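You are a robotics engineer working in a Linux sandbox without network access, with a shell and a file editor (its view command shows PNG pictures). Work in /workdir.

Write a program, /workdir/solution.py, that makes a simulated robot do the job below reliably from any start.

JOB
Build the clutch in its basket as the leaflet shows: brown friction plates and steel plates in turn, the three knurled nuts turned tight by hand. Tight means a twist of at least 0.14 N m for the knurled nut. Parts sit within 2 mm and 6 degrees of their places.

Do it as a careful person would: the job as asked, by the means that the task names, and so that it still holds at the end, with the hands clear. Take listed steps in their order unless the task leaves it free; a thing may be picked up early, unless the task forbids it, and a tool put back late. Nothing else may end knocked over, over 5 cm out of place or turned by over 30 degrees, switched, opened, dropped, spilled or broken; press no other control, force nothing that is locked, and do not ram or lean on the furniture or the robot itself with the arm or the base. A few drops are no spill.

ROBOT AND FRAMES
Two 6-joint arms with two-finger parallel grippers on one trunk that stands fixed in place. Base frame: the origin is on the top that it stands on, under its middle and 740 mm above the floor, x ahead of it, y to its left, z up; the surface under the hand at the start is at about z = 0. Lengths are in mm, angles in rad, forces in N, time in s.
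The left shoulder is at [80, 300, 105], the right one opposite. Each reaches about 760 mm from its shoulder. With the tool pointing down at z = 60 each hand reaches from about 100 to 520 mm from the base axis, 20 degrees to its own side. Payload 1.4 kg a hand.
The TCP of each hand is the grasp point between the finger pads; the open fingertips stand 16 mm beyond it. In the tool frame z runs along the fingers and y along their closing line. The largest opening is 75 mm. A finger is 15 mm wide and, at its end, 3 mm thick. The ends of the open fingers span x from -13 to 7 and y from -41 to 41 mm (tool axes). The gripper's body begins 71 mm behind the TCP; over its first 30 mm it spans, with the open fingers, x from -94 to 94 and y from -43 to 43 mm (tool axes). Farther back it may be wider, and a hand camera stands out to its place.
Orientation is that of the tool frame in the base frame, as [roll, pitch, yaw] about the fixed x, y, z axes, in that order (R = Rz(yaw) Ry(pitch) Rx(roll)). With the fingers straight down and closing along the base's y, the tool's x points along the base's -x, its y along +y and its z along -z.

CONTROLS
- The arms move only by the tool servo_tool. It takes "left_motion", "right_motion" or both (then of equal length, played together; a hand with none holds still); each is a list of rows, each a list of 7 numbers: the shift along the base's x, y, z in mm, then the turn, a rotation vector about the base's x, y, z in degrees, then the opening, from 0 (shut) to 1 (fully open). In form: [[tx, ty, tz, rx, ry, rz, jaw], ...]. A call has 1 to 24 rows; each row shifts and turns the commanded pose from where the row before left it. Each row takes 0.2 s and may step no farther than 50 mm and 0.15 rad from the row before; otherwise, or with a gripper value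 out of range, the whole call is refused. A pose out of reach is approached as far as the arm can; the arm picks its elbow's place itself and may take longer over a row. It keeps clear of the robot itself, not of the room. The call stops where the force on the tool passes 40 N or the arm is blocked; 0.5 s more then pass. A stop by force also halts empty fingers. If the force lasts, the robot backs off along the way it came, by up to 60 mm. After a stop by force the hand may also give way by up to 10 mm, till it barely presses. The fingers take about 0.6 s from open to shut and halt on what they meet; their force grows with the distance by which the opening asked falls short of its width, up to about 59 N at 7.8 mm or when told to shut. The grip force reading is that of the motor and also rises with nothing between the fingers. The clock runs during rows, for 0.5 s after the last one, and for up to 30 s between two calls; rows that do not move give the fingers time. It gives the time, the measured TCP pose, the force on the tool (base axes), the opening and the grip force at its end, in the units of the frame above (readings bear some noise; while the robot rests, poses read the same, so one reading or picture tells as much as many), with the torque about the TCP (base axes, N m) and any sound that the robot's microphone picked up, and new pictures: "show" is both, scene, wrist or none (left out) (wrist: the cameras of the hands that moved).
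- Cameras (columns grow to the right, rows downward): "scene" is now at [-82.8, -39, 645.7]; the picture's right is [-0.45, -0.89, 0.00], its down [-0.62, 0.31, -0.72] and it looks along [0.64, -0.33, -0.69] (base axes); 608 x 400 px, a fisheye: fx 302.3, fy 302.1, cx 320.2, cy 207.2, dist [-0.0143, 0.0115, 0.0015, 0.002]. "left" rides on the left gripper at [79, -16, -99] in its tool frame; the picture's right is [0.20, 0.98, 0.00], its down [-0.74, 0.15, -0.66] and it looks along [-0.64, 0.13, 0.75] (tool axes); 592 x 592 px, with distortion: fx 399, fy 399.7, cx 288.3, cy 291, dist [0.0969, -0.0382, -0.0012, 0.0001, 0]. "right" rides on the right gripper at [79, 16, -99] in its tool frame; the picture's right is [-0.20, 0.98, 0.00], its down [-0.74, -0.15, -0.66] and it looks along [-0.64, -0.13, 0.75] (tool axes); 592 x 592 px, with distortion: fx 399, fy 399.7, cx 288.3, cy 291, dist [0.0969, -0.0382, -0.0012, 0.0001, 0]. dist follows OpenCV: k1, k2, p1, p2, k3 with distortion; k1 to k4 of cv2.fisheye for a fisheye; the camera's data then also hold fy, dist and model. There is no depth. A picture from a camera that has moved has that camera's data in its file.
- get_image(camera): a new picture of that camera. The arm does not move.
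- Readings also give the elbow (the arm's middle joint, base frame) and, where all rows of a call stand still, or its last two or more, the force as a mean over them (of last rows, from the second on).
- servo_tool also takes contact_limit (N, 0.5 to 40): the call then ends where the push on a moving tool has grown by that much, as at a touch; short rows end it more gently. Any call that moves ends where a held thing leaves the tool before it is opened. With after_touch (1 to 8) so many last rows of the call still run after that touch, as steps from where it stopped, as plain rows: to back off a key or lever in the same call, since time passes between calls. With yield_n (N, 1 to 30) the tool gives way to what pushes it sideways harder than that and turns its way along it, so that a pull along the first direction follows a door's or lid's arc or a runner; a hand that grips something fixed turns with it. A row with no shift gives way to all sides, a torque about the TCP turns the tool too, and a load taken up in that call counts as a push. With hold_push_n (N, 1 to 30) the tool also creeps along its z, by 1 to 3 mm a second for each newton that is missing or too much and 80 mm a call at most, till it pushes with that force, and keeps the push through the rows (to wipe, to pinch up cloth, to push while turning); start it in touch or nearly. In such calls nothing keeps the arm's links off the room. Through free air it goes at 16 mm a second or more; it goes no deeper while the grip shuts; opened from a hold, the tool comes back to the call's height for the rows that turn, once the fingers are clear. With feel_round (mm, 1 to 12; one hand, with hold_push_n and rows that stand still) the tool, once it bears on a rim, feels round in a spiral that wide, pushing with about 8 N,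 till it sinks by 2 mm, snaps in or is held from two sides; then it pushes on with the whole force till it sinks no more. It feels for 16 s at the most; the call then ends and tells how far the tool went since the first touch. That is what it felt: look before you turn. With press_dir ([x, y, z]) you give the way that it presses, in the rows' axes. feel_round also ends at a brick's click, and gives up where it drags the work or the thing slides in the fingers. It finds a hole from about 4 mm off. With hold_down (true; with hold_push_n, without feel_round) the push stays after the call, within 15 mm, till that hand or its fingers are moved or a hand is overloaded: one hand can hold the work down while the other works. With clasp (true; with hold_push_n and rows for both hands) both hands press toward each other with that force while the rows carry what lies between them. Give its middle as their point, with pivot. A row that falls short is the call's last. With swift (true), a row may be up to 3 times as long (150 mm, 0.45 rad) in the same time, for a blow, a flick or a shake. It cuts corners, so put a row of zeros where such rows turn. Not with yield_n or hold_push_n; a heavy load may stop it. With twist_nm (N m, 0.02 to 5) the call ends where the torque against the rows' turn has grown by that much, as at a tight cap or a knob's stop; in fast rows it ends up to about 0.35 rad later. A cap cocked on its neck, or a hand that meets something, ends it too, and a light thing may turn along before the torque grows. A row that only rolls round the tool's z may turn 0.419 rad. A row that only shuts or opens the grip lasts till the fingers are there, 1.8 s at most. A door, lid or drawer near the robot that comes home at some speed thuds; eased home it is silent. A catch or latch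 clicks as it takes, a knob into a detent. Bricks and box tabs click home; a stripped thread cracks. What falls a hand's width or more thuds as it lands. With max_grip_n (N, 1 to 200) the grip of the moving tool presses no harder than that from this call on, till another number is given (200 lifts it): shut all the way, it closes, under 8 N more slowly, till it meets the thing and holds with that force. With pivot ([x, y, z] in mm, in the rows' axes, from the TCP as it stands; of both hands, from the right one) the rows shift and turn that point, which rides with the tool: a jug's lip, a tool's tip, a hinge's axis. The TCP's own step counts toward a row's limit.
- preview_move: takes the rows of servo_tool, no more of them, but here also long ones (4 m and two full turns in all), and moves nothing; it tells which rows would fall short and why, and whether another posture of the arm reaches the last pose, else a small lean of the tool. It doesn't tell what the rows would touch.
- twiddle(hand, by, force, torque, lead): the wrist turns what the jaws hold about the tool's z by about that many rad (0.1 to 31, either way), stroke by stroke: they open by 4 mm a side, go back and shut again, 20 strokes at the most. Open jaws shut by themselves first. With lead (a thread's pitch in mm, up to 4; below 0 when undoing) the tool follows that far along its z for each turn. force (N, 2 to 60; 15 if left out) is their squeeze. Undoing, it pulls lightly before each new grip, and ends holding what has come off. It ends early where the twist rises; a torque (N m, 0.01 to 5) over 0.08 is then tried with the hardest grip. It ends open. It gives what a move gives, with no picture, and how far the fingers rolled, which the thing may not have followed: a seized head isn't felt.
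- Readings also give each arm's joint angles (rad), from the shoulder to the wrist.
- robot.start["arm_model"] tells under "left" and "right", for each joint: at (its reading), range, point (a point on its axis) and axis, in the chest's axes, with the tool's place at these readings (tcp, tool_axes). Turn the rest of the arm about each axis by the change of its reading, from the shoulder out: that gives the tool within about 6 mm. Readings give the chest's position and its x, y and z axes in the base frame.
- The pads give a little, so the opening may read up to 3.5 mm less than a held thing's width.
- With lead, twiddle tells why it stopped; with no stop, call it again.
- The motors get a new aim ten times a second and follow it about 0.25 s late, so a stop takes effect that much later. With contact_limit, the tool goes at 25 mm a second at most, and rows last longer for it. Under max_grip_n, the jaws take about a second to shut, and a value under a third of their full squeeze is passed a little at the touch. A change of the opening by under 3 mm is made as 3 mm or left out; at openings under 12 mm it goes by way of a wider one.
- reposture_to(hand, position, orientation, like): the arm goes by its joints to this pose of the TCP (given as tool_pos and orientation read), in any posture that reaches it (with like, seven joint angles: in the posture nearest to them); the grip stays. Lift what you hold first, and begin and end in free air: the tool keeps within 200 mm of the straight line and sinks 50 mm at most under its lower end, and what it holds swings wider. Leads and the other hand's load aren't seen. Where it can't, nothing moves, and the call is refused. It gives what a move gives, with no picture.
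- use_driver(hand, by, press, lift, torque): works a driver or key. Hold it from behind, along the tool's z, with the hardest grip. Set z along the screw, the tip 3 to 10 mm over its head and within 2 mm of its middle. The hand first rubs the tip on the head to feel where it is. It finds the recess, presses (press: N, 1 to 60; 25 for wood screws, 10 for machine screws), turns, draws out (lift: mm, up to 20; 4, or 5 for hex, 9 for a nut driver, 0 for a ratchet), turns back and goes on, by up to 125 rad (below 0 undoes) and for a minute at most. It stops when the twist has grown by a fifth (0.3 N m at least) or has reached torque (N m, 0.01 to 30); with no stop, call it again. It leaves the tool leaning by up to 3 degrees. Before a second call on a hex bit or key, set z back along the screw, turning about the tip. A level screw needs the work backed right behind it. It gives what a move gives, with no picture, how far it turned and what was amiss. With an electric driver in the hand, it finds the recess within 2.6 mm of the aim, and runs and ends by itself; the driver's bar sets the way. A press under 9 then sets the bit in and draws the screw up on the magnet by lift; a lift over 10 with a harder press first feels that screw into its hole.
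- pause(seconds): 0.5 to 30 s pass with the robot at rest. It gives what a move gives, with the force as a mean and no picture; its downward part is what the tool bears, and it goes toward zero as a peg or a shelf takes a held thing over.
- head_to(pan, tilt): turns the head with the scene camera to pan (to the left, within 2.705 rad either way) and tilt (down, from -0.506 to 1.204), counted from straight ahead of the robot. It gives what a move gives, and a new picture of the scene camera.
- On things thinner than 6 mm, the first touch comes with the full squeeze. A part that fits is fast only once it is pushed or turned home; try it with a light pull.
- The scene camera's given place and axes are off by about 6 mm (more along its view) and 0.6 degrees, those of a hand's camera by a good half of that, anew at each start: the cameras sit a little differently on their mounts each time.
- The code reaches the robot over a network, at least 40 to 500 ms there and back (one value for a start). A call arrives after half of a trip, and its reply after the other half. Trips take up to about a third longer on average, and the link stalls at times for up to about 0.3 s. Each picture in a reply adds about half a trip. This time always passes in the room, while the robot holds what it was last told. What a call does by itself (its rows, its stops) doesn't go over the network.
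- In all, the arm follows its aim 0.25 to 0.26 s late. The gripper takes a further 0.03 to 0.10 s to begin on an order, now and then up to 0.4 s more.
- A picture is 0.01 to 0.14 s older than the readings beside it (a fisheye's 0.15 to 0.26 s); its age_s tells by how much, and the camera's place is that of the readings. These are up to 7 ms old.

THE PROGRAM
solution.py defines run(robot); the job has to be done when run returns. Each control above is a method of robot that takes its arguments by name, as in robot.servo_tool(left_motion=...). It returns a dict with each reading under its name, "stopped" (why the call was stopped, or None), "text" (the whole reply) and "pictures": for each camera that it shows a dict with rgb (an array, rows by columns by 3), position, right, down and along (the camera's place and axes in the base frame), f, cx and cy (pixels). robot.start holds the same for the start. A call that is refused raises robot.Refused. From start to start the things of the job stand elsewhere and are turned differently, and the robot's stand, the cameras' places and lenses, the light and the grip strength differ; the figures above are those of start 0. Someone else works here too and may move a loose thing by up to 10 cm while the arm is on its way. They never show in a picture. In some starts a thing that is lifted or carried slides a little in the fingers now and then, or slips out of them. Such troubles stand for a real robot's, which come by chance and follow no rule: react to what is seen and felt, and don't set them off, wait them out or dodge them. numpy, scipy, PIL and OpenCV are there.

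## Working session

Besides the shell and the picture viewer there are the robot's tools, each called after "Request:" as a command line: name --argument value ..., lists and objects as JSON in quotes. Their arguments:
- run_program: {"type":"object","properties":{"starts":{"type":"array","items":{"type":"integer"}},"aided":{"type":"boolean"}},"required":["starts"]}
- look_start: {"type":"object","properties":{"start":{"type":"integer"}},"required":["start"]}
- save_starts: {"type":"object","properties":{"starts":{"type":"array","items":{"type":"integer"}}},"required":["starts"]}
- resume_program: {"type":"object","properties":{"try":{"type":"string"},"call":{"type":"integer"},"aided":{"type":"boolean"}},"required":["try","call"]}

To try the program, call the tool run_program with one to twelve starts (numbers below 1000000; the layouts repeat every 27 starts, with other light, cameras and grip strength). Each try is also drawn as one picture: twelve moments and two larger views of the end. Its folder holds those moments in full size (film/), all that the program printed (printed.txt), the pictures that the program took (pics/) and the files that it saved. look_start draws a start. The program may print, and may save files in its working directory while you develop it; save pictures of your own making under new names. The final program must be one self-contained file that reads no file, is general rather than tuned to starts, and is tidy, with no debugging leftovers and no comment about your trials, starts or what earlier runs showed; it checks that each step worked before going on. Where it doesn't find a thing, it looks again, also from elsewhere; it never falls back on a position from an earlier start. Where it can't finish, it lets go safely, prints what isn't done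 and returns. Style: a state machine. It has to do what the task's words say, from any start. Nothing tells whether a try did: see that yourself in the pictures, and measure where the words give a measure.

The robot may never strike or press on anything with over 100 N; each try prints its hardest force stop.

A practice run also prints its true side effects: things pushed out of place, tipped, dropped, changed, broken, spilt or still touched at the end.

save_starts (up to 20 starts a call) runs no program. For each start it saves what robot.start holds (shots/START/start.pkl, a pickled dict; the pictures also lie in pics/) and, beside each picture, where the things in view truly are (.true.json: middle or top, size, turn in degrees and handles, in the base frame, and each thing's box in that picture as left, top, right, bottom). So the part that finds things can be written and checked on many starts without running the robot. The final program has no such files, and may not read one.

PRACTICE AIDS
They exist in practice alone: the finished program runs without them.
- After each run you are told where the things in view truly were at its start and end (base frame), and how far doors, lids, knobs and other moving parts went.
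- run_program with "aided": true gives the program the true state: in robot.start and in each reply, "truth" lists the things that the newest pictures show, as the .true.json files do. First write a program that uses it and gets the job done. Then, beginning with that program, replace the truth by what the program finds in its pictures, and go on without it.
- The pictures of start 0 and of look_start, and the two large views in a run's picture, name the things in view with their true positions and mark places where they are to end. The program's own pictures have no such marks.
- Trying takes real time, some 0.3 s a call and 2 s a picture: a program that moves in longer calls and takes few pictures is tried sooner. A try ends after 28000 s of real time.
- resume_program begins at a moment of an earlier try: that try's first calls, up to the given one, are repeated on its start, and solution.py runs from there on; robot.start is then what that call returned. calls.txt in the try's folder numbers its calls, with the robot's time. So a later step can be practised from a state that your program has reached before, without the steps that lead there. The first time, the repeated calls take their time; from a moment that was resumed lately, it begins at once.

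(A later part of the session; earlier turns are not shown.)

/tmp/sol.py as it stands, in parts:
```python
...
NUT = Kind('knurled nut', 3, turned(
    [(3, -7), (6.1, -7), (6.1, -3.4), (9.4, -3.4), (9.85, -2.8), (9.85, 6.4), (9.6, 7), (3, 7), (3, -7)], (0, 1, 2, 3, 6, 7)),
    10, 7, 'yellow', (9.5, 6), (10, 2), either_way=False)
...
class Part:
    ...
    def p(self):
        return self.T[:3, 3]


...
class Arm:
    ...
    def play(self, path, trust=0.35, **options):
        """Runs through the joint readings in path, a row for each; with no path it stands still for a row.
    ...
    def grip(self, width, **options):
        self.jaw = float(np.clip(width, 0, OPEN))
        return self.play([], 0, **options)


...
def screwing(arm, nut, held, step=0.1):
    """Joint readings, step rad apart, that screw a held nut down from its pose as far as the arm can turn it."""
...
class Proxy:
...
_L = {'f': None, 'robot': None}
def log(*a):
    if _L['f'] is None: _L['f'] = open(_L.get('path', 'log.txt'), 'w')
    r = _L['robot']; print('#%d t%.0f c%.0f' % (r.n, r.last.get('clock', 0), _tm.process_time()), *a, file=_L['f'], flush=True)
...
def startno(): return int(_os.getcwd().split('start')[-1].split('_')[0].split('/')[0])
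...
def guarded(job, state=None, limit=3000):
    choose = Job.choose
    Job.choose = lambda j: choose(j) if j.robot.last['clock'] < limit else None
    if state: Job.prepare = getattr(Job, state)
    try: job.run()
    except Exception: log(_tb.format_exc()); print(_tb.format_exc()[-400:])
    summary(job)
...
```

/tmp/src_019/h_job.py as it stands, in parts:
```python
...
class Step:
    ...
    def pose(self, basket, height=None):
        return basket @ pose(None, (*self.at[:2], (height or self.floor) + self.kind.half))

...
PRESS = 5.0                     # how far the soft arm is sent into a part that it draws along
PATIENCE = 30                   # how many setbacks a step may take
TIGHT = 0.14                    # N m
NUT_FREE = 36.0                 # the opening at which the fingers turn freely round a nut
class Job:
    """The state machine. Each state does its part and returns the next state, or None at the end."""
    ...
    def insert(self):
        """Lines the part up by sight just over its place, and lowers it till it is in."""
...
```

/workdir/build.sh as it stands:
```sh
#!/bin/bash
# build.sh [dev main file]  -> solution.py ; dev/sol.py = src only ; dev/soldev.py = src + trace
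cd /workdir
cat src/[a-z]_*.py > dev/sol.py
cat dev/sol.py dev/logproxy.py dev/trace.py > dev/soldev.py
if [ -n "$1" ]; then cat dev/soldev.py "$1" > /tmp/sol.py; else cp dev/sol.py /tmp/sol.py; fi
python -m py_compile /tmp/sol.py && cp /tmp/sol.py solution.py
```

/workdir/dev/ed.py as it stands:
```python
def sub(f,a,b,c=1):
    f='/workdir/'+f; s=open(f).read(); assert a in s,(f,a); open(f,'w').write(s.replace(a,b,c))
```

```bash
cd /workdir && python - <<'E'
import sys; sys.path.insert(0,'dev')
from ed import sub
sub('src/h_job.py','PATIENCE = 30 ','PATIENCE = 50 ')
E
cat > dev/m_probe.py <<'E'
def probe(job):
    arm, (held, turn) = job.arm, job.hold
    nut = job.todo[0].pose(job.world.fixture.basket, job.part.p[2] - NUT.half) @ turn
    path = screwing(arm, nut, held, 0.02)
    arm.play([q for q in path[::-15] if q[5] < arm.q[5] - 0.05] + path[:1], 0, swift=True)
    out = []
    for q in path[1:9]:
        r = arm.play([q], 0); out.append('%.1f/%.2f' % (np.degrees(arm.q[5] - q[5]), arm.twist))
    log('   PROBE free', ' '.join(out))
    arm.grip(0, max_grip_n=44); q0 = arm.q[5]; out = ['tw %.2f' % arm.twist]
    for q in path[9:50]:
        r = arm.play([q], 0); out.append('%.1f:%.1f/%.2f%s' % (np.degrees(q[5] - q0), np.degrees(arm.q[5] - q0), arm.twist, r.get('sound') or ''))
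        if arm.twist > 0.62 or r.get('sound') or r['stopped']: break
    log('   PROBE', ' '.join(out))
    arm.aim = arm.reading; arm.play([], 0); arm.grip(NUT_FREE, max_grip_n=200)
_rise = Job.rise
def _rise_probe(job, arm, height):
    if height == 25 and job.part and job.part.kind is NUT and job.hold and len(job.todo) in (1, 3) and job.world.load is None: probe(job)
    return _rise(job, arm, height)
Job.rise = _rise_probe
def run(robot):
    robot = _L['robot'] = Proxy(robot); log('start', startno()); guarded(Job(robot), limit=2200)
E
./build.sh dev/m_probe.py && grep -n "rise(" src/h_job.py
```

```text
82:    def rise(self, arm, height):
283:        self.rise(arm, HOVER)
308:        self.rise(arm, max(HOVER, STUD_TOP + 15 - part.p[2] + part.kind.half) if in_clutch(part) else HOVER)
348:        self.rise(self.arm, height)
373:            self.rise(arm, above + 10 - off[2])
396:        self.rise(arm, 10)
454:                self.rise(self.arm, 25)
491:            self.rise(arm, STUD_TOP + 14 - lowest if over_basket else HOVER)
```

Request:
run_program --starts '[108,110,111,113,114,118,121,125,126,128,129,130]' --aided true

```text
start 108: the program ran to its end; ended at 1375 s after 683 calls; force stops 0; side effects: none; picture: runs/020_start108/film.png
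truly, at the start (base frame, mm): friction plate middle [75.0, -126.0, 2.0], turned -98.0 degrees; steel clutch plate middle [180.0, -505.0, 13.0], turned -86.0 degrees; friction plate middle [180.0, -365.0, 14.0], turned -96.0 degrees; steel clutch plate middle [320.0, -35.0, 13.0], turned -78.0 degrees; friction plate middle [180.0, 105.0, 14.0], turned -102.0 degrees; steel clutch plate middle [320.0, -365.0, 13.0], turned -70.0 degrees; friction plate middle [323.0, 103.0, 14.0], turned -104.0 degrees; pressure plate middle [338.0, -468.0, 20.0], turned -152.0 degrees; release bearing middle [401.0, -183.0, 5.0], turned -53.0 degrees; clutch spring middle [406.0, -136.0, 14.0], turned 3.0 degrees; clutch spring middle [119.0, 15.0, 14.0], turned 69.0 degrees; clutch spring middle [458.0, -202.0, 14.0], turned -147.0 degrees; knurled nut middle [459.0, -260.0, 7.0], turned 174.0 degrees; knurled nut middle [382.0, -263.0, 7.0], turned -65.0 degrees; clutch basket middle [290.0, -200.0, 55.0], turned -90.0 degrees; leaflet middle [607.0, -159.0, 133.0], turned -90.0 degrees
truly, at the end (base frame, mm): friction plate middle [290.0, -200.0, 53.0], turned -152.0 degrees; friction plate middle [290.0, -200.0, 48.0], turned -32.0 degrees; friction plate middle [289.0, -200.0, 38.0], turned -152.0 degrees; friction plate middle [290.0, -201.0, 43.0], turned -91.0 degrees; pressure plate middle [289.0, -200.0, 65.0], turned -92.0 degrees; release bearing middle [289.0, -200.0, 75.0], turned -49.0 degrees; lifter pin middle [289.0, -200.0, 81.0], turned -23.0 degrees; clutch spring middle [278.0, -177.0, 75.0], turned 61.0 degrees; spring retainer middle [276.0, -223.0, 91.0], turned 137.0 degrees; clutch spring middle [317.0, -200.0, 75.0], turned -23.0 degrees; spring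 retainer middle [277.0, -177.0, 91.0], turned 133.0 degrees; clutch spring middle [276.0, -222.0, 75.0], turned -160.0 degrees; spring retainer middle [317.0, -201.0, 91.0], turned -76.0 degrees; knurled nut middle [277.0, -177.0, 100.0], turned 59.0 degrees; knurled nut middle [316.0, -201.0, 100.0], turned -42.0 degrees; knurled nut middle [276.0, -223.0, 100.0], turned -103.0 degrees
T: the right arm did not get through: stopped in row 4 (right hand): the 
T: the friction plate is not in the fingers as it should be
calls 683 cpu 227 MB 154 todo 0 troubles [2, 1]

start 110: the program ran to its end; ended at 1169 s after 641 calls; force stops 0; side effects: none; picture: runs/020_start110/film.png
truly, at the start (base frame, mm): friction plate middle [180.0, 65.0, 14.0], turned -90.0 degrees; steel clutch plate middle [180.0, -405.0, 13.0], turned -86.0 degrees; friction plate middle [180.0, -265.0, 14.0], turned -96.0 degrees; steel clutch plate middle [320.0, 65.0, 13.0], turned -78.0 degrees; friction plate middle [180.0, 205.0, 14.0], turned -102.0 degrees; steel clutch plate middle [320.0, -265.0, 13.0], turned -70.0 degrees; friction plate middle [320.0, 205.0, 14.0], turned -108.0 degrees; pressure plate middle [221.0, -426.0, 22.0], turned -41.0 degrees; release bearing middle [449.0, -45.0, 5.0], turned -148.0 degrees; clutch spring middle [543.0, 208.0, 14.0], turned 87.0 degrees; spring retainer middle [425.0, 115.0, 22.0], turned -90.0 degrees; clutch spring middle [498.0, 218.0, 14.0], turned 88.0 degrees; clutch spring middle [422.0, -110.0, 14.0], turned 30.0 degrees; knurled nut middle [463.0, -142.0, 7.0], turned 54.0 degrees; knurled nut middle [487.0, -267.0, 7.0], turned -6.0 degrees; knurled nut middle [464.0, -398.0, 7.0], turned -44.0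 degrees
truly, at the end (base frame, mm): friction plate middle [290.0, -100.0, 38.0], turned -152.0 degrees; friction plate middle [290.0, -100.0, 53.0], turned -152.0 degrees; steel clutch plate middle [290.0, -99.0, 45.0], turned -122.0 degrees; friction plate middle [290.0, -100.0, 43.0], turned -92.0 degrees; friction plate middle [290.0, -99.0, 48.0], turned -92.0 degrees; pressure plate middle [291.0, -100.0, 65.0], turned 28.0 degrees; release bearing middle [291.0, -100.0, 75.0], turned 143.0 degrees; lifter pin middle [291.0, -100.0, 81.0], turned 116.0 degrees; clutch spring middle [278.0, -77.0, 75.0], turned 35.0 degrees; spring retainer middle [276.0, -122.0, 91.0], turned -90.0 degrees; clutch spring middle [276.0, -122.0, 75.0], turned 3.0 degrees; spring retainer middle [278.0, -76.0, 91.0], turned 163.0 degrees; clutch spring middle [317.0, -100.0, 75.0], turned 22.0 degrees; spring retainer middle [316.0, -101.0, 91.0], turned -174.0 degrees; knurled nut middle [276.0, -123.0, 100.0], turned 38.0 degrees; knurled nut middle [277.0, -77.0, 100.0], turned -15.0 degrees
T: the pressure plate has slid in the fingers
calls 641 cpu 123 MB 157 todo 0 troubles [1]

start 111: the program ran to its end; ended at 1516 s after 733 calls; force stops 0; side effects: none; picture: runs/020_start111/film.png
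truly, at the start (base frame, mm): friction plate middle [180.0, 65.0, 14.0], turned -90.0 degrees; friction plate middle [180.0, -265.0, 14.0], turned -96.0 degrees; steel clutch plate middle [320.0, 65.0, 13.0], turned -78.0 degrees; friction plate middle [180.0, 205.0, 14.0], turned -102.0 degrees; steel clutch plate middle [320.0, -265.0, 13.0], turned -70.0 degrees; friction plate middle [320.0, 205.0, 14.0], turned -108.0 degrees; pressure plate middle [301.0, -378.0, 20.0], turned -54.0 degrees; release bearing middle [466.0, -149.0, 5.0], turned 154.0 degrees; clutch spring middle [503.0, 226.0, 14.0], turned -27.0 degrees; clutch spring middle [414.0, 324.0, 14.0], turned 131.0 degrees; clutch spring middle [573.0, 189.0, 14.0], turned 81.0 degrees; knurled nut middle [476.0, -201.0, 7.0], turned -66.0 degrees; knurled nut middle [342.0, -202.0, 7.0], turned -82.0 degrees; knurled nut middle [409.0, -281.0, 19.0], turned 35.0 degrees; clutch basket middle [290.0, -100.0, 55.0], turned -90.0 degrees; leaflet middle [604.0, -80.0, 133.0], turned -90.0 degrees
truly, at the end (base frame, mm): friction plate middle [290.0, -100.0, 38.0], turned -91.0 degrees; friction plate middle [289.0, -100.0, 53.0], turned -32.0 degrees; friction plate middle [291.0, -100.0, 48.0], turned -32.0 degrees; friction plate middle [291.0, -99.0, 43.0], turned -92.0 degrees; pressure plate middle [290.0, -100.0, 65.0], turned 27.0 degrees; release bearing middle [290.0, -100.0, 75.0], turned 65.0 degrees; lifter pin middle [290.0, -100.0, 81.0], turned -18.0 degrees; clutch spring middle [317.0, -101.0, 75.0], turned -50.0 degrees; spring retainer middle [277.0, -122.0, 91.0], turned -107.0 degrees; clutch spring middle [277.0, -122.0, 75.0], turned 44.0 degrees; spring retainer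 middle [278.0, -76.0, 91.0], turned -109.0 degrees; clutch spring middle [278.0, -77.0, 75.0], turned 14.0 degrees; spring retainer middle [317.0, -101.0, 91.0], turned 79.0 degrees; knurled nut middle [276.0, -123.0, 100.0], turned -106.0 degrees; knurled nut middle [316.0, -101.0, 100.0], turned -57.0 degrees; knurled nut middle [277.0, -77.0, 100.0], turned 96.0 degrees
T: the fingers did not get round the friction plate
T: the release bearing does not go into its place
calls 733 cpu 191 MB 157 todo 0 troubles [1, 1]

start 113: the program ran to its end; ended at 1433 s after 840 calls; force stops 0; side effects: none; picture: runs/020_start113/film.png
truly, at the start (base frame, mm): friction plate middle [233.0, -315.0, 2.0], turned -33.0 degrees; steel clutch plate middle [554.0, -512.0, 14.0], turned -44.0 degrees; friction plate middle [456.0, -414.0, 14.0], turned -51.0 degrees; steel clutch plate middle [322.0, -81.0, 13.0], turned -33.0 degrees; friction plate middle [124.0, -81.0, 14.0], turned -57.0 degrees; steel clutch plate middle [555.0, -315.0, 13.0], turned -25.0 degrees; friction plate middle [223.0, 18.0, 14.0], turned -63.0 degrees; pressure plate middle [575.0, -462.0, 20.0], turned -43.0 degrees; clutch spring middle [363.0, 105.0, 14.0], turned 47.0 degrees; clutch spring middle [397.0, 74.0, 14.0], turned 80.0 degrees; clutch basket middle [417.0, -219.0, 55.0], turned -45.0 degrees; leaflet middle [625.0, 17.0, 133.0], turned -45.0 degrees
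truly, at the end (base frame, mm): friction plate middle [417.0, -219.0, 53.0], turned 13.0 degrees; friction plate middle [417.0, -219.0, 43.0], turned -106.0 degrees; friction plate middle [417.0, -220.0, 48.0], turned -107.0 degrees; friction plate middle [417.0, -220.0, 38.0], turned -107.0 degrees; pressure plate middle [418.0, -219.0, 65.0], turned -47.0 degrees; release bearing middle [418.0, -219.0, 75.0], turned -128.0 degrees; lifter pin middle [418.0, -218.0, 81.0], turned -177.0 degrees; spring retainer middle [424.0, -245.0, 91.0], turned -121.0 degrees; clutch spring middle [423.0, -245.0, 75.0], turned -152.0 degrees; spring retainer middle [392.0, -212.0, 91.0], turned -61.0 degrees; clutch spring middle [392.0, -211.0, 75.0], turned -91.0 degrees; spring retainer middle [436.0, -201.0, 91.0], turned -42.0 degrees; knurled nut middle [436.0, -201.0, 100.0], turned -87.0 degrees; knurled nut middle [392.0, -212.0, 100.0], turned 161.0 degrees; knurled nut middle [423.0, -245.0, 100.0], turned 75.0 degrees; clutch basket middle [417.0, -219.0, 55.0], turned -47.0 degrees
T: the fingers did not get round the pressure plate
T: the right arm did not get through: stopped in row 4 (right hand): the 
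T: the fingers did not get round the knurled nut
T: the nut does not run down its stud
calls 840 cpu 130 MB 154 todo 0 troubles [1, 1, 2, 1]

start 114: the program ran to its end; ended at 1336 s after 673 calls; force stops 0; side effects: none; picture: runs/020_start114/film.png
truly, at the start (base frame, mm): friction plate middle [180.0, -135.0, 14.0], turned -90.0 degrees; steel clutch plate middle [180.0, -605.0, 13.0], turned -86.0 degrees; friction plate middle [180.0, -465.0, 14.0], turned -96.0 degrees; steel clutch plate middle [320.0, -135.0, 13.0], turned -78.0 degrees; friction plate middle [180.0, 5.0, 14.0], turned -102.0 degrees; steel clutch plate middle [320.0, -465.0, 13.0], turned -70.0 degrees; friction plate middle [320.0, 5.0, 14.0], turned -108.0 degrees; pressure plate middle [260.0, -676.0, 17.0], turned 139.0 degrees; release bearing middle [-12.0, -488.0, 5.0], turned 85.0 degrees; clutch spring middle [329.0, 145.0, 14.0], turned 123.0 degrees; spring retainer middle [425.0, -85.0, 22.0], turned -90.0 degrees; clutch spring middle [96.0, 100.0, 14.0], turned 76.0 degrees; clutch spring middle [475.0, -298.0, 14.0], turned 148.0 degrees; spring retainer middle [425.0, -185.0, 22.0], turned -90.0 degrees; knurled nut middle [398.0, -282.0, 7.0], turned -22.0 degrees; knurled nut middle [482.0, -429.0, 7.0], turned 78.0 degrees
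truly, at the end (base frame, mm): friction plate middle [290.0, -300.0, 53.0], turned -152.0 degrees; friction plate middle [291.0, -300.0, 48.0], turned -92.0 degrees; friction plate middle [291.0, -300.0, 38.0], turned 148.0 degrees; friction plate middle [290.0, -301.0, 43.0], turned -152.0 degrees; pressure plate middle [290.0, -300.0, 65.0], turned 148.0 degrees; release bearing middle [289.0, -300.0, 75.0], turned -164.0 degrees; lifter pin middle [289.0, -299.0, 81.0], turned 53.0 degrees; clutch spring middle [317.0, -300.0, 75.0], turned -65.0 degrees; spring retainer middle [276.0, -322.0, 91.0], turned -149.0 degrees; clutch spring middle [277.0, -323.0, 75.0], turned 39.0 degrees; spring retainer middle [278.0, -276.0, 91.0], turned -127.0 degrees; clutch spring middle [278.0, -276.0, 75.0], turned 16.0 degrees; spring retainer middle [317.0, -300.0, 91.0], turned -84.0 degrees; knurled nut middle [316.0, -301.0, 100.0], turned -18.0 degrees; knurled nut middle [277.0, -277.0, 100.0], turned -178.0 degrees; knurled nut middle [276.0, -323.0, 100.0], turned 18.0 degrees
T: the right arm finds no free way
calls 673 cpu 162 MB 153 todo 0 troubles [4]

start 118: the program ran to its end; ended at 1287 s after 690 calls; force stops 0; side effects: none; picture: runs/020_start118/film.png
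truly, at the start (base frame, mm): friction plate middle [224.0, -288.0, 2.0], turned -67.0 degrees; steel clutch plate middle [490.0, -586.0, 1.0], turned -30.0 degrees; friction plate middle [456.0, -414.0, 14.0], turned -51.0 degrees; steel clutch plate middle [322.0, -81.0, 13.0], turned -33.0 degrees; friction plate middle [125.0, -81.0, 14.0], turned -54.0 degrees; steel clutch plate middle [555.0, -315.0, 13.0], turned -25.0 degrees; friction plate middle [223.0, 18.0, 14.0], turned -63.0 degrees; pressure plate middle [611.0, -364.0, 23.0], turned -15.0 degrees; release bearing middle [540.0, -459.0, 5.0], turned 12.0 degrees; lifter pin middle [614.0, -570.0, 10.0], turned 51.0 degrees; clutch spring middle [369.0, 186.0, 14.0], turned -19.0 degrees; clutch spring middle [384.0, 95.0, 14.0], turned 138.0 degrees; clutch spring middle [495.0, -58.0, 14.0], turned -96.0 degrees; knurled nut middle [717.0, -270.0, 7.0], turned 130.0 degrees; clutch basket middle [417.0, -219.0, 55.0], turned -45.0 degrees; leaflet middle [630.0, 23.0, 133.0], turned -45.0 degrees
truly, at the end (base frame, mm): friction plate middle [417.0, -219.0, 53.0], turned 13.0 degrees; friction plate middle [417.0, -219.0, 43.0], turned 73.0 degrees; friction plate middle [417.0, -218.0, 48.0], turned -47.0 degrees; friction plate middle [418.0, -219.0, 38.0], turned -107.0 degrees; pressure plate middle [417.0, -219.0, 65.0], turned 72.0 degrees; release bearing middle [418.0, -219.0, 75.0], turned -33.0 degrees; lifter pin middle [418.0, -219.0, 81.0], turned 89.0 degrees; clutch spring middle [424.0, -246.0, 75.0], turned -124.0 degrees; spring retainer middle [391.0, -211.0, 91.0], turned -96.0 degrees; clutch spring middle [392.0, -212.0, 75.0], turned -51.0 degrees; spring retainer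 middle [423.0, -245.0, 91.0], turned -155.0 degrees; clutch spring middle [436.0, -201.0, 75.0], turned -115.0 degrees; spring retainer middle [436.0, -201.0, 91.0], turned -103.0 degrees; knurled nut middle [392.0, -212.0, 100.0], turned -41.0 degrees; knurled nut middle [436.0, -201.0, 100.0], turned 58.0 degrees; knurled nut middle [423.0, -245.0, 100.0], turned 56.0 degrees
T: row 1 steps farther than a row can; nothing moved
calls 690 cpu 120 MB 154 todo 0 troubles [1]

start 121: the program ran to its end; ended at 1382 s after 699 calls; force stops 0; side effects: none; picture: runs/020_start121/film.png
truly, at the start (base frame, mm): friction plate middle [121.0, -113.0, 2.0], turned -120.0 degrees; steel clutch plate middle [180.0, -455.0, 13.0], turned -86.0 degrees; friction plate middle [180.0, -315.0, 14.0], turned -96.0 degrees; steel clutch plate middle [320.0, 15.0, 13.0], turned -78.0 degrees; friction plate middle [180.0, 155.0, 14.0], turned -102.0 degrees; steel clutch plate middle [320.0, -314.0, 13.0], turned -70.0 degrees; friction plate middle [320.0, 155.0, 14.0], turned -108.0 degrees; pressure plate middle [313.0, -414.0, 22.0], turned -80.0 degrees; release bearing middle [303.0, -556.0, 5.0], turned 106.0 degrees; lifter pin middle [412.0, -203.0, 10.0], turned -166.0 degrees; clutch spring middle [405.0, -144.0, 14.0], turned -64.0 degrees; clutch spring middle [452.0, -87.0, 14.0], turned -70.0 degrees; clutch spring middle [484.0, 124.0, 14.0], turned 139.0 degrees; knurled nut middle [468.0, -147.0, 7.0], turned -121.0 degrees; knurled nut middle [461.0, -298.0, 7.0], turned -177.0 degrees; knurled nut middle [465.0, -422.0, 7.0], turned 140.0 degrees
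truly, at the end (base frame, mm): friction plate middle [290.0, -151.0, 43.0], turned -152.0 degrees; friction plate middle [290.0, -150.0, 53.0], turned -92.0 degrees; friction plate middle [290.0, -149.0, 38.0], turned -92.0 degrees; friction plate middle [290.0, -151.0, 48.0], turned 148.0 degrees; pressure plate middle [290.0, -149.0, 65.0], turned -91.0 degrees; release bearing middle [290.0, -149.0, 75.0], turned 157.0 degrees; lifter pin middle [290.0, -150.0, 81.0], turned 180.0 degrees; clutch spring middle [317.0, -151.0, 75.0], turned -76.0 degrees; spring retainer middle [277.0, -126.0, 91.0], turned -174.0 degrees; clutch spring middle [278.0, -126.0, 75.0], turned -32.0 degrees; spring retainer middle [316.0, -151.0, 91.0], turned -167.0 degrees; clutch spring middle [276.0, -173.0, 75.0], turned 150.0 degrees; spring retainer middle [277.0, -173.0, 91.0], turned -86.0 degrees; knurled nut middle [276.0, -173.0, 100.0], turned -159.0 degrees; knurled nut middle [316.0, -151.0, 100.0], turned -117.0 degrees; knurled nut middle [277.0, -127.0, 100.0], turned -142.0 degrees
T: the fingers did not get round the spring retainer
calls 699 cpu 123 MB 156 todo 0 troubles [1]

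start 125: the program ran to its end; ended at 1186 s after 666 calls; force stops 0; side effects: none; picture: runs/020_start125/film.png
truly, at the start (base frame, mm): friction plate middle [180.0, 65.0, 14.0], turned -90.0 degrees; friction plate middle [180.0, -265.0, 14.0], turned -96.0 degrees; steel clutch plate middle [320.0, 65.0, 13.0], turned -78.0 degrees; friction plate middle [180.0, 205.0, 14.0], turned -102.0 degrees; steel clutch plate middle [320.0, -265.0, 13.0], turned -70.0 degrees; friction plate middle [320.0, 205.0, 14.0], turned -108.0 degrees; pressure plate middle [282.0, -346.0, 21.0], turned 170.0 degrees; clutch spring middle [284.0, 337.0, 14.0], turned 43.0 degrees; clutch spring middle [494.0, 183.0, 14.0], turned 163.0 degrees; clutch spring middle [457.0, -42.0, 14.0], turned -10.0 degrees; knurled nut middle [416.0, -131.0, 7.0], turned 16.0 degrees; knurled nut middle [466.0, -321.0, 7.0], turned 124.0 degrees; knurled nut middle [404.0, -297.0, 19.0], turned -26.0 degrees; clutch basket middle [290.0, -100.0, 55.0], turned -90.0 degrees; leaflet middle [602.0, -92.0, 133.0], turned -90.0 degrees; small spares bin middle [603.0, -550.0, 38.0], turned -89.0 degrees
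truly, at the end (base frame, mm): friction plate middle [290.0, -100.0, 38.0], turned -152.0 degrees; friction plate middle [290.0, -99.0, 48.0], turned -92.0 degrees; friction plate middle [289.0, -100.0, 43.0], turned -92.0 degrees; steel clutch plate middle [290.0, -100.0, 50.0], turned -92.0 degrees; friction plate middle [290.0, -99.0, 53.0], turned -92.0 degrees; pressure plate middle [290.0, -99.0, 65.0], turned 148.0 degrees; release bearing middle [290.0, -99.0, 75.0], turned 57.0 degrees; lifter pin middle [290.0, -99.0, 81.0], turned -84.0 degrees; clutch spring middle [277.0, -123.0, 75.0], turned -64.0 degrees; spring retainer middle [278.0, -77.0, 91.0], turned -81.0 degrees; clutch spring middle [278.0, -76.0, 75.0], turned 115.0 degrees; spring retainer middle [276.0, -122.0, 91.0], turned -12.0 degrees; clutch spring middle [317.0, -100.0, 75.0], turned -114.0 degrees; spring retainer middle [316.0, -100.0, 91.0], turned 6.0 degrees; knurled nut middle [277.0, -77.0, 100.0], turned 58.0 degrees; knurled nut middle [276.0, -123.0, 100.0], turned -153.0 degrees
T: the fingers did not get round the steel plate
calls 666 cpu 133 MB 155 todo 0 troubles [1]

start 126: the program ran to its end; ended at 1248 s after 657 calls; force stops 0; side effects: none; picture: runs/020_start126/film.png
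truly, at the start (base frame, mm): friction plate middle [180.0, 15.0, 14.0], turned -90.0 degrees; steel clutch plate middle [180.0, -455.0, 13.0], turned -86.0 degrees; friction plate middle [180.0, -315.0, 14.0], turned -96.0 degrees; steel clutch plate middle [320.0, 15.0, 13.0], turned -78.0 degrees; friction plate middle [180.0, 155.0, 14.0], turned -102.0 degrees; steel clutch plate middle [320.0, -315.0, 13.0], turned -70.0 degrees; friction plate middle [320.0, 155.0, 14.0], turned -108.0 degrees; pressure plate middle [326.0, -548.0, 10.0], turned 14.0 degrees; release bearing middle [452.0, -164.0, 5.0], turned -89.0 degrees; lifter pin middle [389.0, -220.0, 10.0], turned 54.0 degrees; clutch spring middle [475.0, 68.0, 14.0], turned -145.0 degrees; clutch spring middle [460.0, 275.0, 14.0], turned -37.0 degrees; clutch spring middle [401.0, -102.0, 14.0], turned -96.0 degrees; knurled nut middle [379.0, -272.0, 7.0], turned -94.0 degrees; knurled nut middle [462.0, -337.0, 7.0], turned -76.0 degrees; knurled nut middle [367.0, -372.0, 7.0], turned 16.0 degrees
truly, at the end (base frame, mm): friction plate middle [290.0, -149.0, 38.0], turned -92.0 degrees; friction plate middle [290.0, -150.0, 53.0], turned -93.0 degrees; friction plate middle [290.0, -150.0, 43.0], turned -92.0 degrees; friction plate middle [291.0, -150.0, 48.0], turned 148.0 degrees; pressure plate middle [290.0, -150.0, 65.0], turned 27.0 degrees; release bearing middle [290.0, -150.0, 75.0], turned -169.0 degrees; lifter pin middle [290.0, -151.0, 81.0], turned 41.0 degrees; clutch spring middle [278.0, -126.0, 75.0], turned 180.0 degrees; spring retainer middle [276.0, -172.0, 91.0], turned 127.0 degrees; clutch spring middle [277.0, -172.0, 75.0], turned -134.0 degrees; spring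 retainer middle [278.0, -127.0, 91.0], turned 174.0 degrees; clutch spring middle [317.0, -151.0, 75.0], turned -131.0 degrees; spring retainer middle [317.0, -150.0, 91.0], turned -164.0 degrees; knurled nut middle [316.0, -151.0, 100.0], turned -60.0 degrees; knurled nut middle [276.0, -173.0, 100.0], turned -16.0 degrees; knurled nut middle [277.0, -127.0, 100.0], turned 91.0 degrees
calls 657 cpu 114 MB 153 todo 0 troubles []

start 128: the program ran to its end; ended at 1375 s after 666 calls; force stops 0; side effects: none; picture: runs/020_start128/film.png
truly, at the start (base frame, mm): friction plate middle [180.0, 15.0, 14.0], turned -90.0 degrees; steel clutch plate middle [180.0, -455.0, 13.0], turned -86.0 degrees; friction plate middle [180.0, -315.0, 14.0], turned -96.0 degrees; steel clutch plate middle [320.0, 15.0, 13.0], turned -78.0 degrees; friction plate middle [180.0, 155.0, 14.0], turned -102.0 degrees; steel clutch plate middle [320.0, -315.0, 13.0], turned -70.0 degrees; friction plate middle [320.0, 155.0, 14.0], turned -108.0 degrees; pressure plate middle [312.0, -401.0, 22.0], turned 141.0 degrees; release bearing middle [399.0, -89.0, 5.0], turned -25.0 degrees; clutch spring middle [476.0, 39.0, 14.0], turned -132.0 degrees; clutch spring middle [357.0, 293.0, 14.0], turned 3.0 degrees; clutch spring middle [175.0, -109.0, 14.0], turned 6.0 degrees; knurled nut middle [361.0, -272.0, 10.0], turned 57.0 degrees; knurled nut middle [478.0, -347.0, 7.0], turned 38.0 degrees; knurled nut middle [425.0, -365.0, 17.0], turned -90.0 degrees; clutch basket middle [290.0, -150.0, 55.0], turned -90.0 degrees
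truly, at the end (base frame, mm): friction plate middle [290.0, -151.0, 38.0], turned -152.0 degrees; friction plate middle [290.0, -150.0, 48.0], turned -152.0 degrees; friction plate middle [290.0, -149.0, 43.0], turned -92.0 degrees; friction plate middle [290.0, -150.0, 53.0], turned -92.0 degrees; pressure plate middle [290.0, -150.0, 65.0], turned 148.0 degrees; release bearing middle [290.0, -150.0, 75.0], turned -41.0 degrees; lifter pin middle [290.0, -150.0, 81.0], turned -47.0 degrees; clutch spring middle [278.0, -127.0, 75.0], turned -91.0 degrees; spring retainer middle [277.0, -172.0, 91.0], turned -7.0 degrees; clutch spring middle [277.0, -172.0, 75.0], turned -82.0 degrees; spring retainer middle [277.0, -126.0, 91.0], turned -51.0 degrees; clutch spring middle [316.0, -151.0, 75.0], turned -40.0 degrees; spring retainer middle [316.0, -151.0, 91.0], turned -14.0 degrees; knurled nut middle [316.0, -151.0, 100.0], turned 52.0 degrees; knurled nut middle [276.0, -173.0, 100.0], turned 126.0 degrees; knurled nut middle [277.0, -127.0, 100.0], turned -22.0 degrees
calls 666 cpu 123 MB 153 todo 0 troubles []

start 129: the program ran to its end; ended at 1392 s after 722 calls; force stops 0; side effects: none; picture: runs/020_start129/film.png
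truly, at the start (base frame, mm): friction plate middle [180.0, 65.0, 14.0], turned -90.0 degrees; steel clutch plate middle [180.0, -405.0, 13.0], turned -86.0 degrees; friction plate middle [180.0, -265.0, 14.0], turned -96.0 degrees; steel clutch plate middle [320.0, 65.0, 13.0], turned -78.0 degrees; friction plate middle [180.0, 205.0, 14.0], turned -102.0 degrees; steel clutch plate middle [320.0, -265.0, 13.0], turned -70.0 degrees; friction plate middle [320.0, 205.0, 14.0], turned -108.0 degrees; pressure plate middle [309.0, -348.0, 23.0], turned -113.0 degrees; lifter pin middle [497.0, -524.0, 10.0], turned -160.0 degrees; clutch spring middle [465.0, 8.0, 14.0], turned -59.0 degrees; clutch spring middle [318.0, 336.0, 14.0], turned -34.0 degrees; clutch spring middle [146.0, -80.0, 14.0], turned -62.0 degrees; knurled nut middle [419.0, -147.0, 7.0], turned -93.0 degrees; knurled nut middle [433.0, -226.0, 19.0], turned 81.0 degrees; knurled nut middle [425.0, -315.0, 17.0], turned -90.0 degrees; clutch basket middle [290.0, -100.0, 55.0], turned -90.0 degrees
truly, at the end (base frame, mm): friction plate middle [290.0, -100.0, 38.0], turned -152.0 degrees; friction plate middle [290.0, -100.0, 53.0], turned -152.0 degrees; friction plate middle [289.0, -100.0, 43.0], turned -152.0 degrees; friction plate middle [290.0, -100.0, 48.0], turned -92.0 degrees; pressure plate middle [290.0, -100.0, 65.0], turned -92.0 degrees; release bearing middle [290.0, -100.0, 75.0], turned -68.0 degrees; lifter pin middle [290.0, -100.0, 81.0], turned 104.0 degrees; clutch spring middle [277.0, -77.0, 75.0], turned -112.0 degrees; spring retainer middle [277.0, -122.0, 91.0], turned -120.0 degrees; clutch spring middle [277.0, -122.0, 75.0], turned -122.0 degrees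; spring retainer middle [277.0, -76.0, 91.0], turned -179.0 degrees; clutch spring middle [317.0, -100.0, 75.0], turned -114.0 degrees; spring retainer middle [317.0, -101.0, 91.0], turned -172.0 degrees; knurled nut middle [276.0, -123.0, 100.0], turned -66.0 degrees; knurled nut middle [277.0, -77.0, 100.0], turned 139.0 degrees; knurled nut middle [316.0, -101.0, 100.0], turned -36.0 degrees
T: the nut does not get tight
calls 722 cpu 151 MB 155 todo 0 troubles [1]

start 130: the program ran to its end; ended at 1247 s after 637 calls; force stops 0; side effects: none; picture: runs/020_start130/film.png
truly, at the start (base frame, mm): friction plate middle [137.0, -139.0, 2.0], turned -81.0 degrees; steel clutch plate middle [180.0, -505.0, 13.0], turned -86.0 degrees; friction plate middle [180.0, -365.0, 14.0], turned -96.0 degrees; steel clutch plate middle [320.0, -35.0, 13.0], turned -78.0 degrees; friction plate middle [175.0, 104.0, 14.0], turned -104.0 degrees; steel clutch plate middle [320.0, -365.0, 13.0], turned -70.0 degrees; friction plate middle [320.0, 105.0, 14.0], turned -108.0 degrees; pressure plate middle [272.0, -608.0, 10.0], turned -84.0 degrees; clutch spring middle [214.0, 204.0, 14.0], turned 179.0 degrees; clutch spring middle [327.0, 247.0, 14.0], turned -60.0 degrees; clutch spring middle [387.0, 210.0, 14.0], turned 73.0 degrees; knurled nut middle [468.0, -305.0, 7.0], turned 48.0 degrees; knurled nut middle [423.0, -391.0, 19.0], turned -110.0 degrees; clutch basket middle [290.0, -200.0, 55.0], turned -90.0 degrees; leaflet middle [606.0, -222.0, 133.0], turned -91.0 degrees; small spares bin middle [603.0, -650.0, 38.0], turned -89.0 degrees
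truly, at the end (base frame, mm): friction plate middle [290.0, -201.0, 43.0], turned -152.0 degrees; friction plate middle [290.0, -200.0, 53.0], turned -32.0 degrees; friction plate middle [290.0, -200.0, 38.0], turned -152.0 degrees; friction plate middle [290.0, -199.0, 48.0], turned 148.0 degrees; pressure plate middle [290.0, -200.0, 65.0], turned 28.0 degrees; release bearing middle [290.0, -200.0, 75.0], turned 109.0 degrees; lifter pin middle [290.0, -200.0, 81.0], turned -162.0 degrees; clutch spring middle [317.0, -201.0, 75.0], turned 117.0 degrees; spring retainer middle [276.0, -222.0, 91.0], turned -178.0 degrees; clutch spring middle [277.0, -222.0, 75.0], turned -108.0 degrees; spring retainer middle [278.0, -177.0, 91.0], turned -130.0 degrees; clutch spring middle [278.0, -177.0, 75.0], turned 103.0 degrees; spring retainer middle [316.0, -201.0, 91.0], turned -119.0 degrees; knurled nut middle [276.0, -223.0, 100.0], turned -9.0 degrees; knurled nut middle [277.0, -177.0, 100.0], turned -46.0 degrees; knurled nut middle [316.0, -201.0, 100.0], turned -70.0 degrees
calls 637 cpu 124 MB 155 todo 0 troubles []
```

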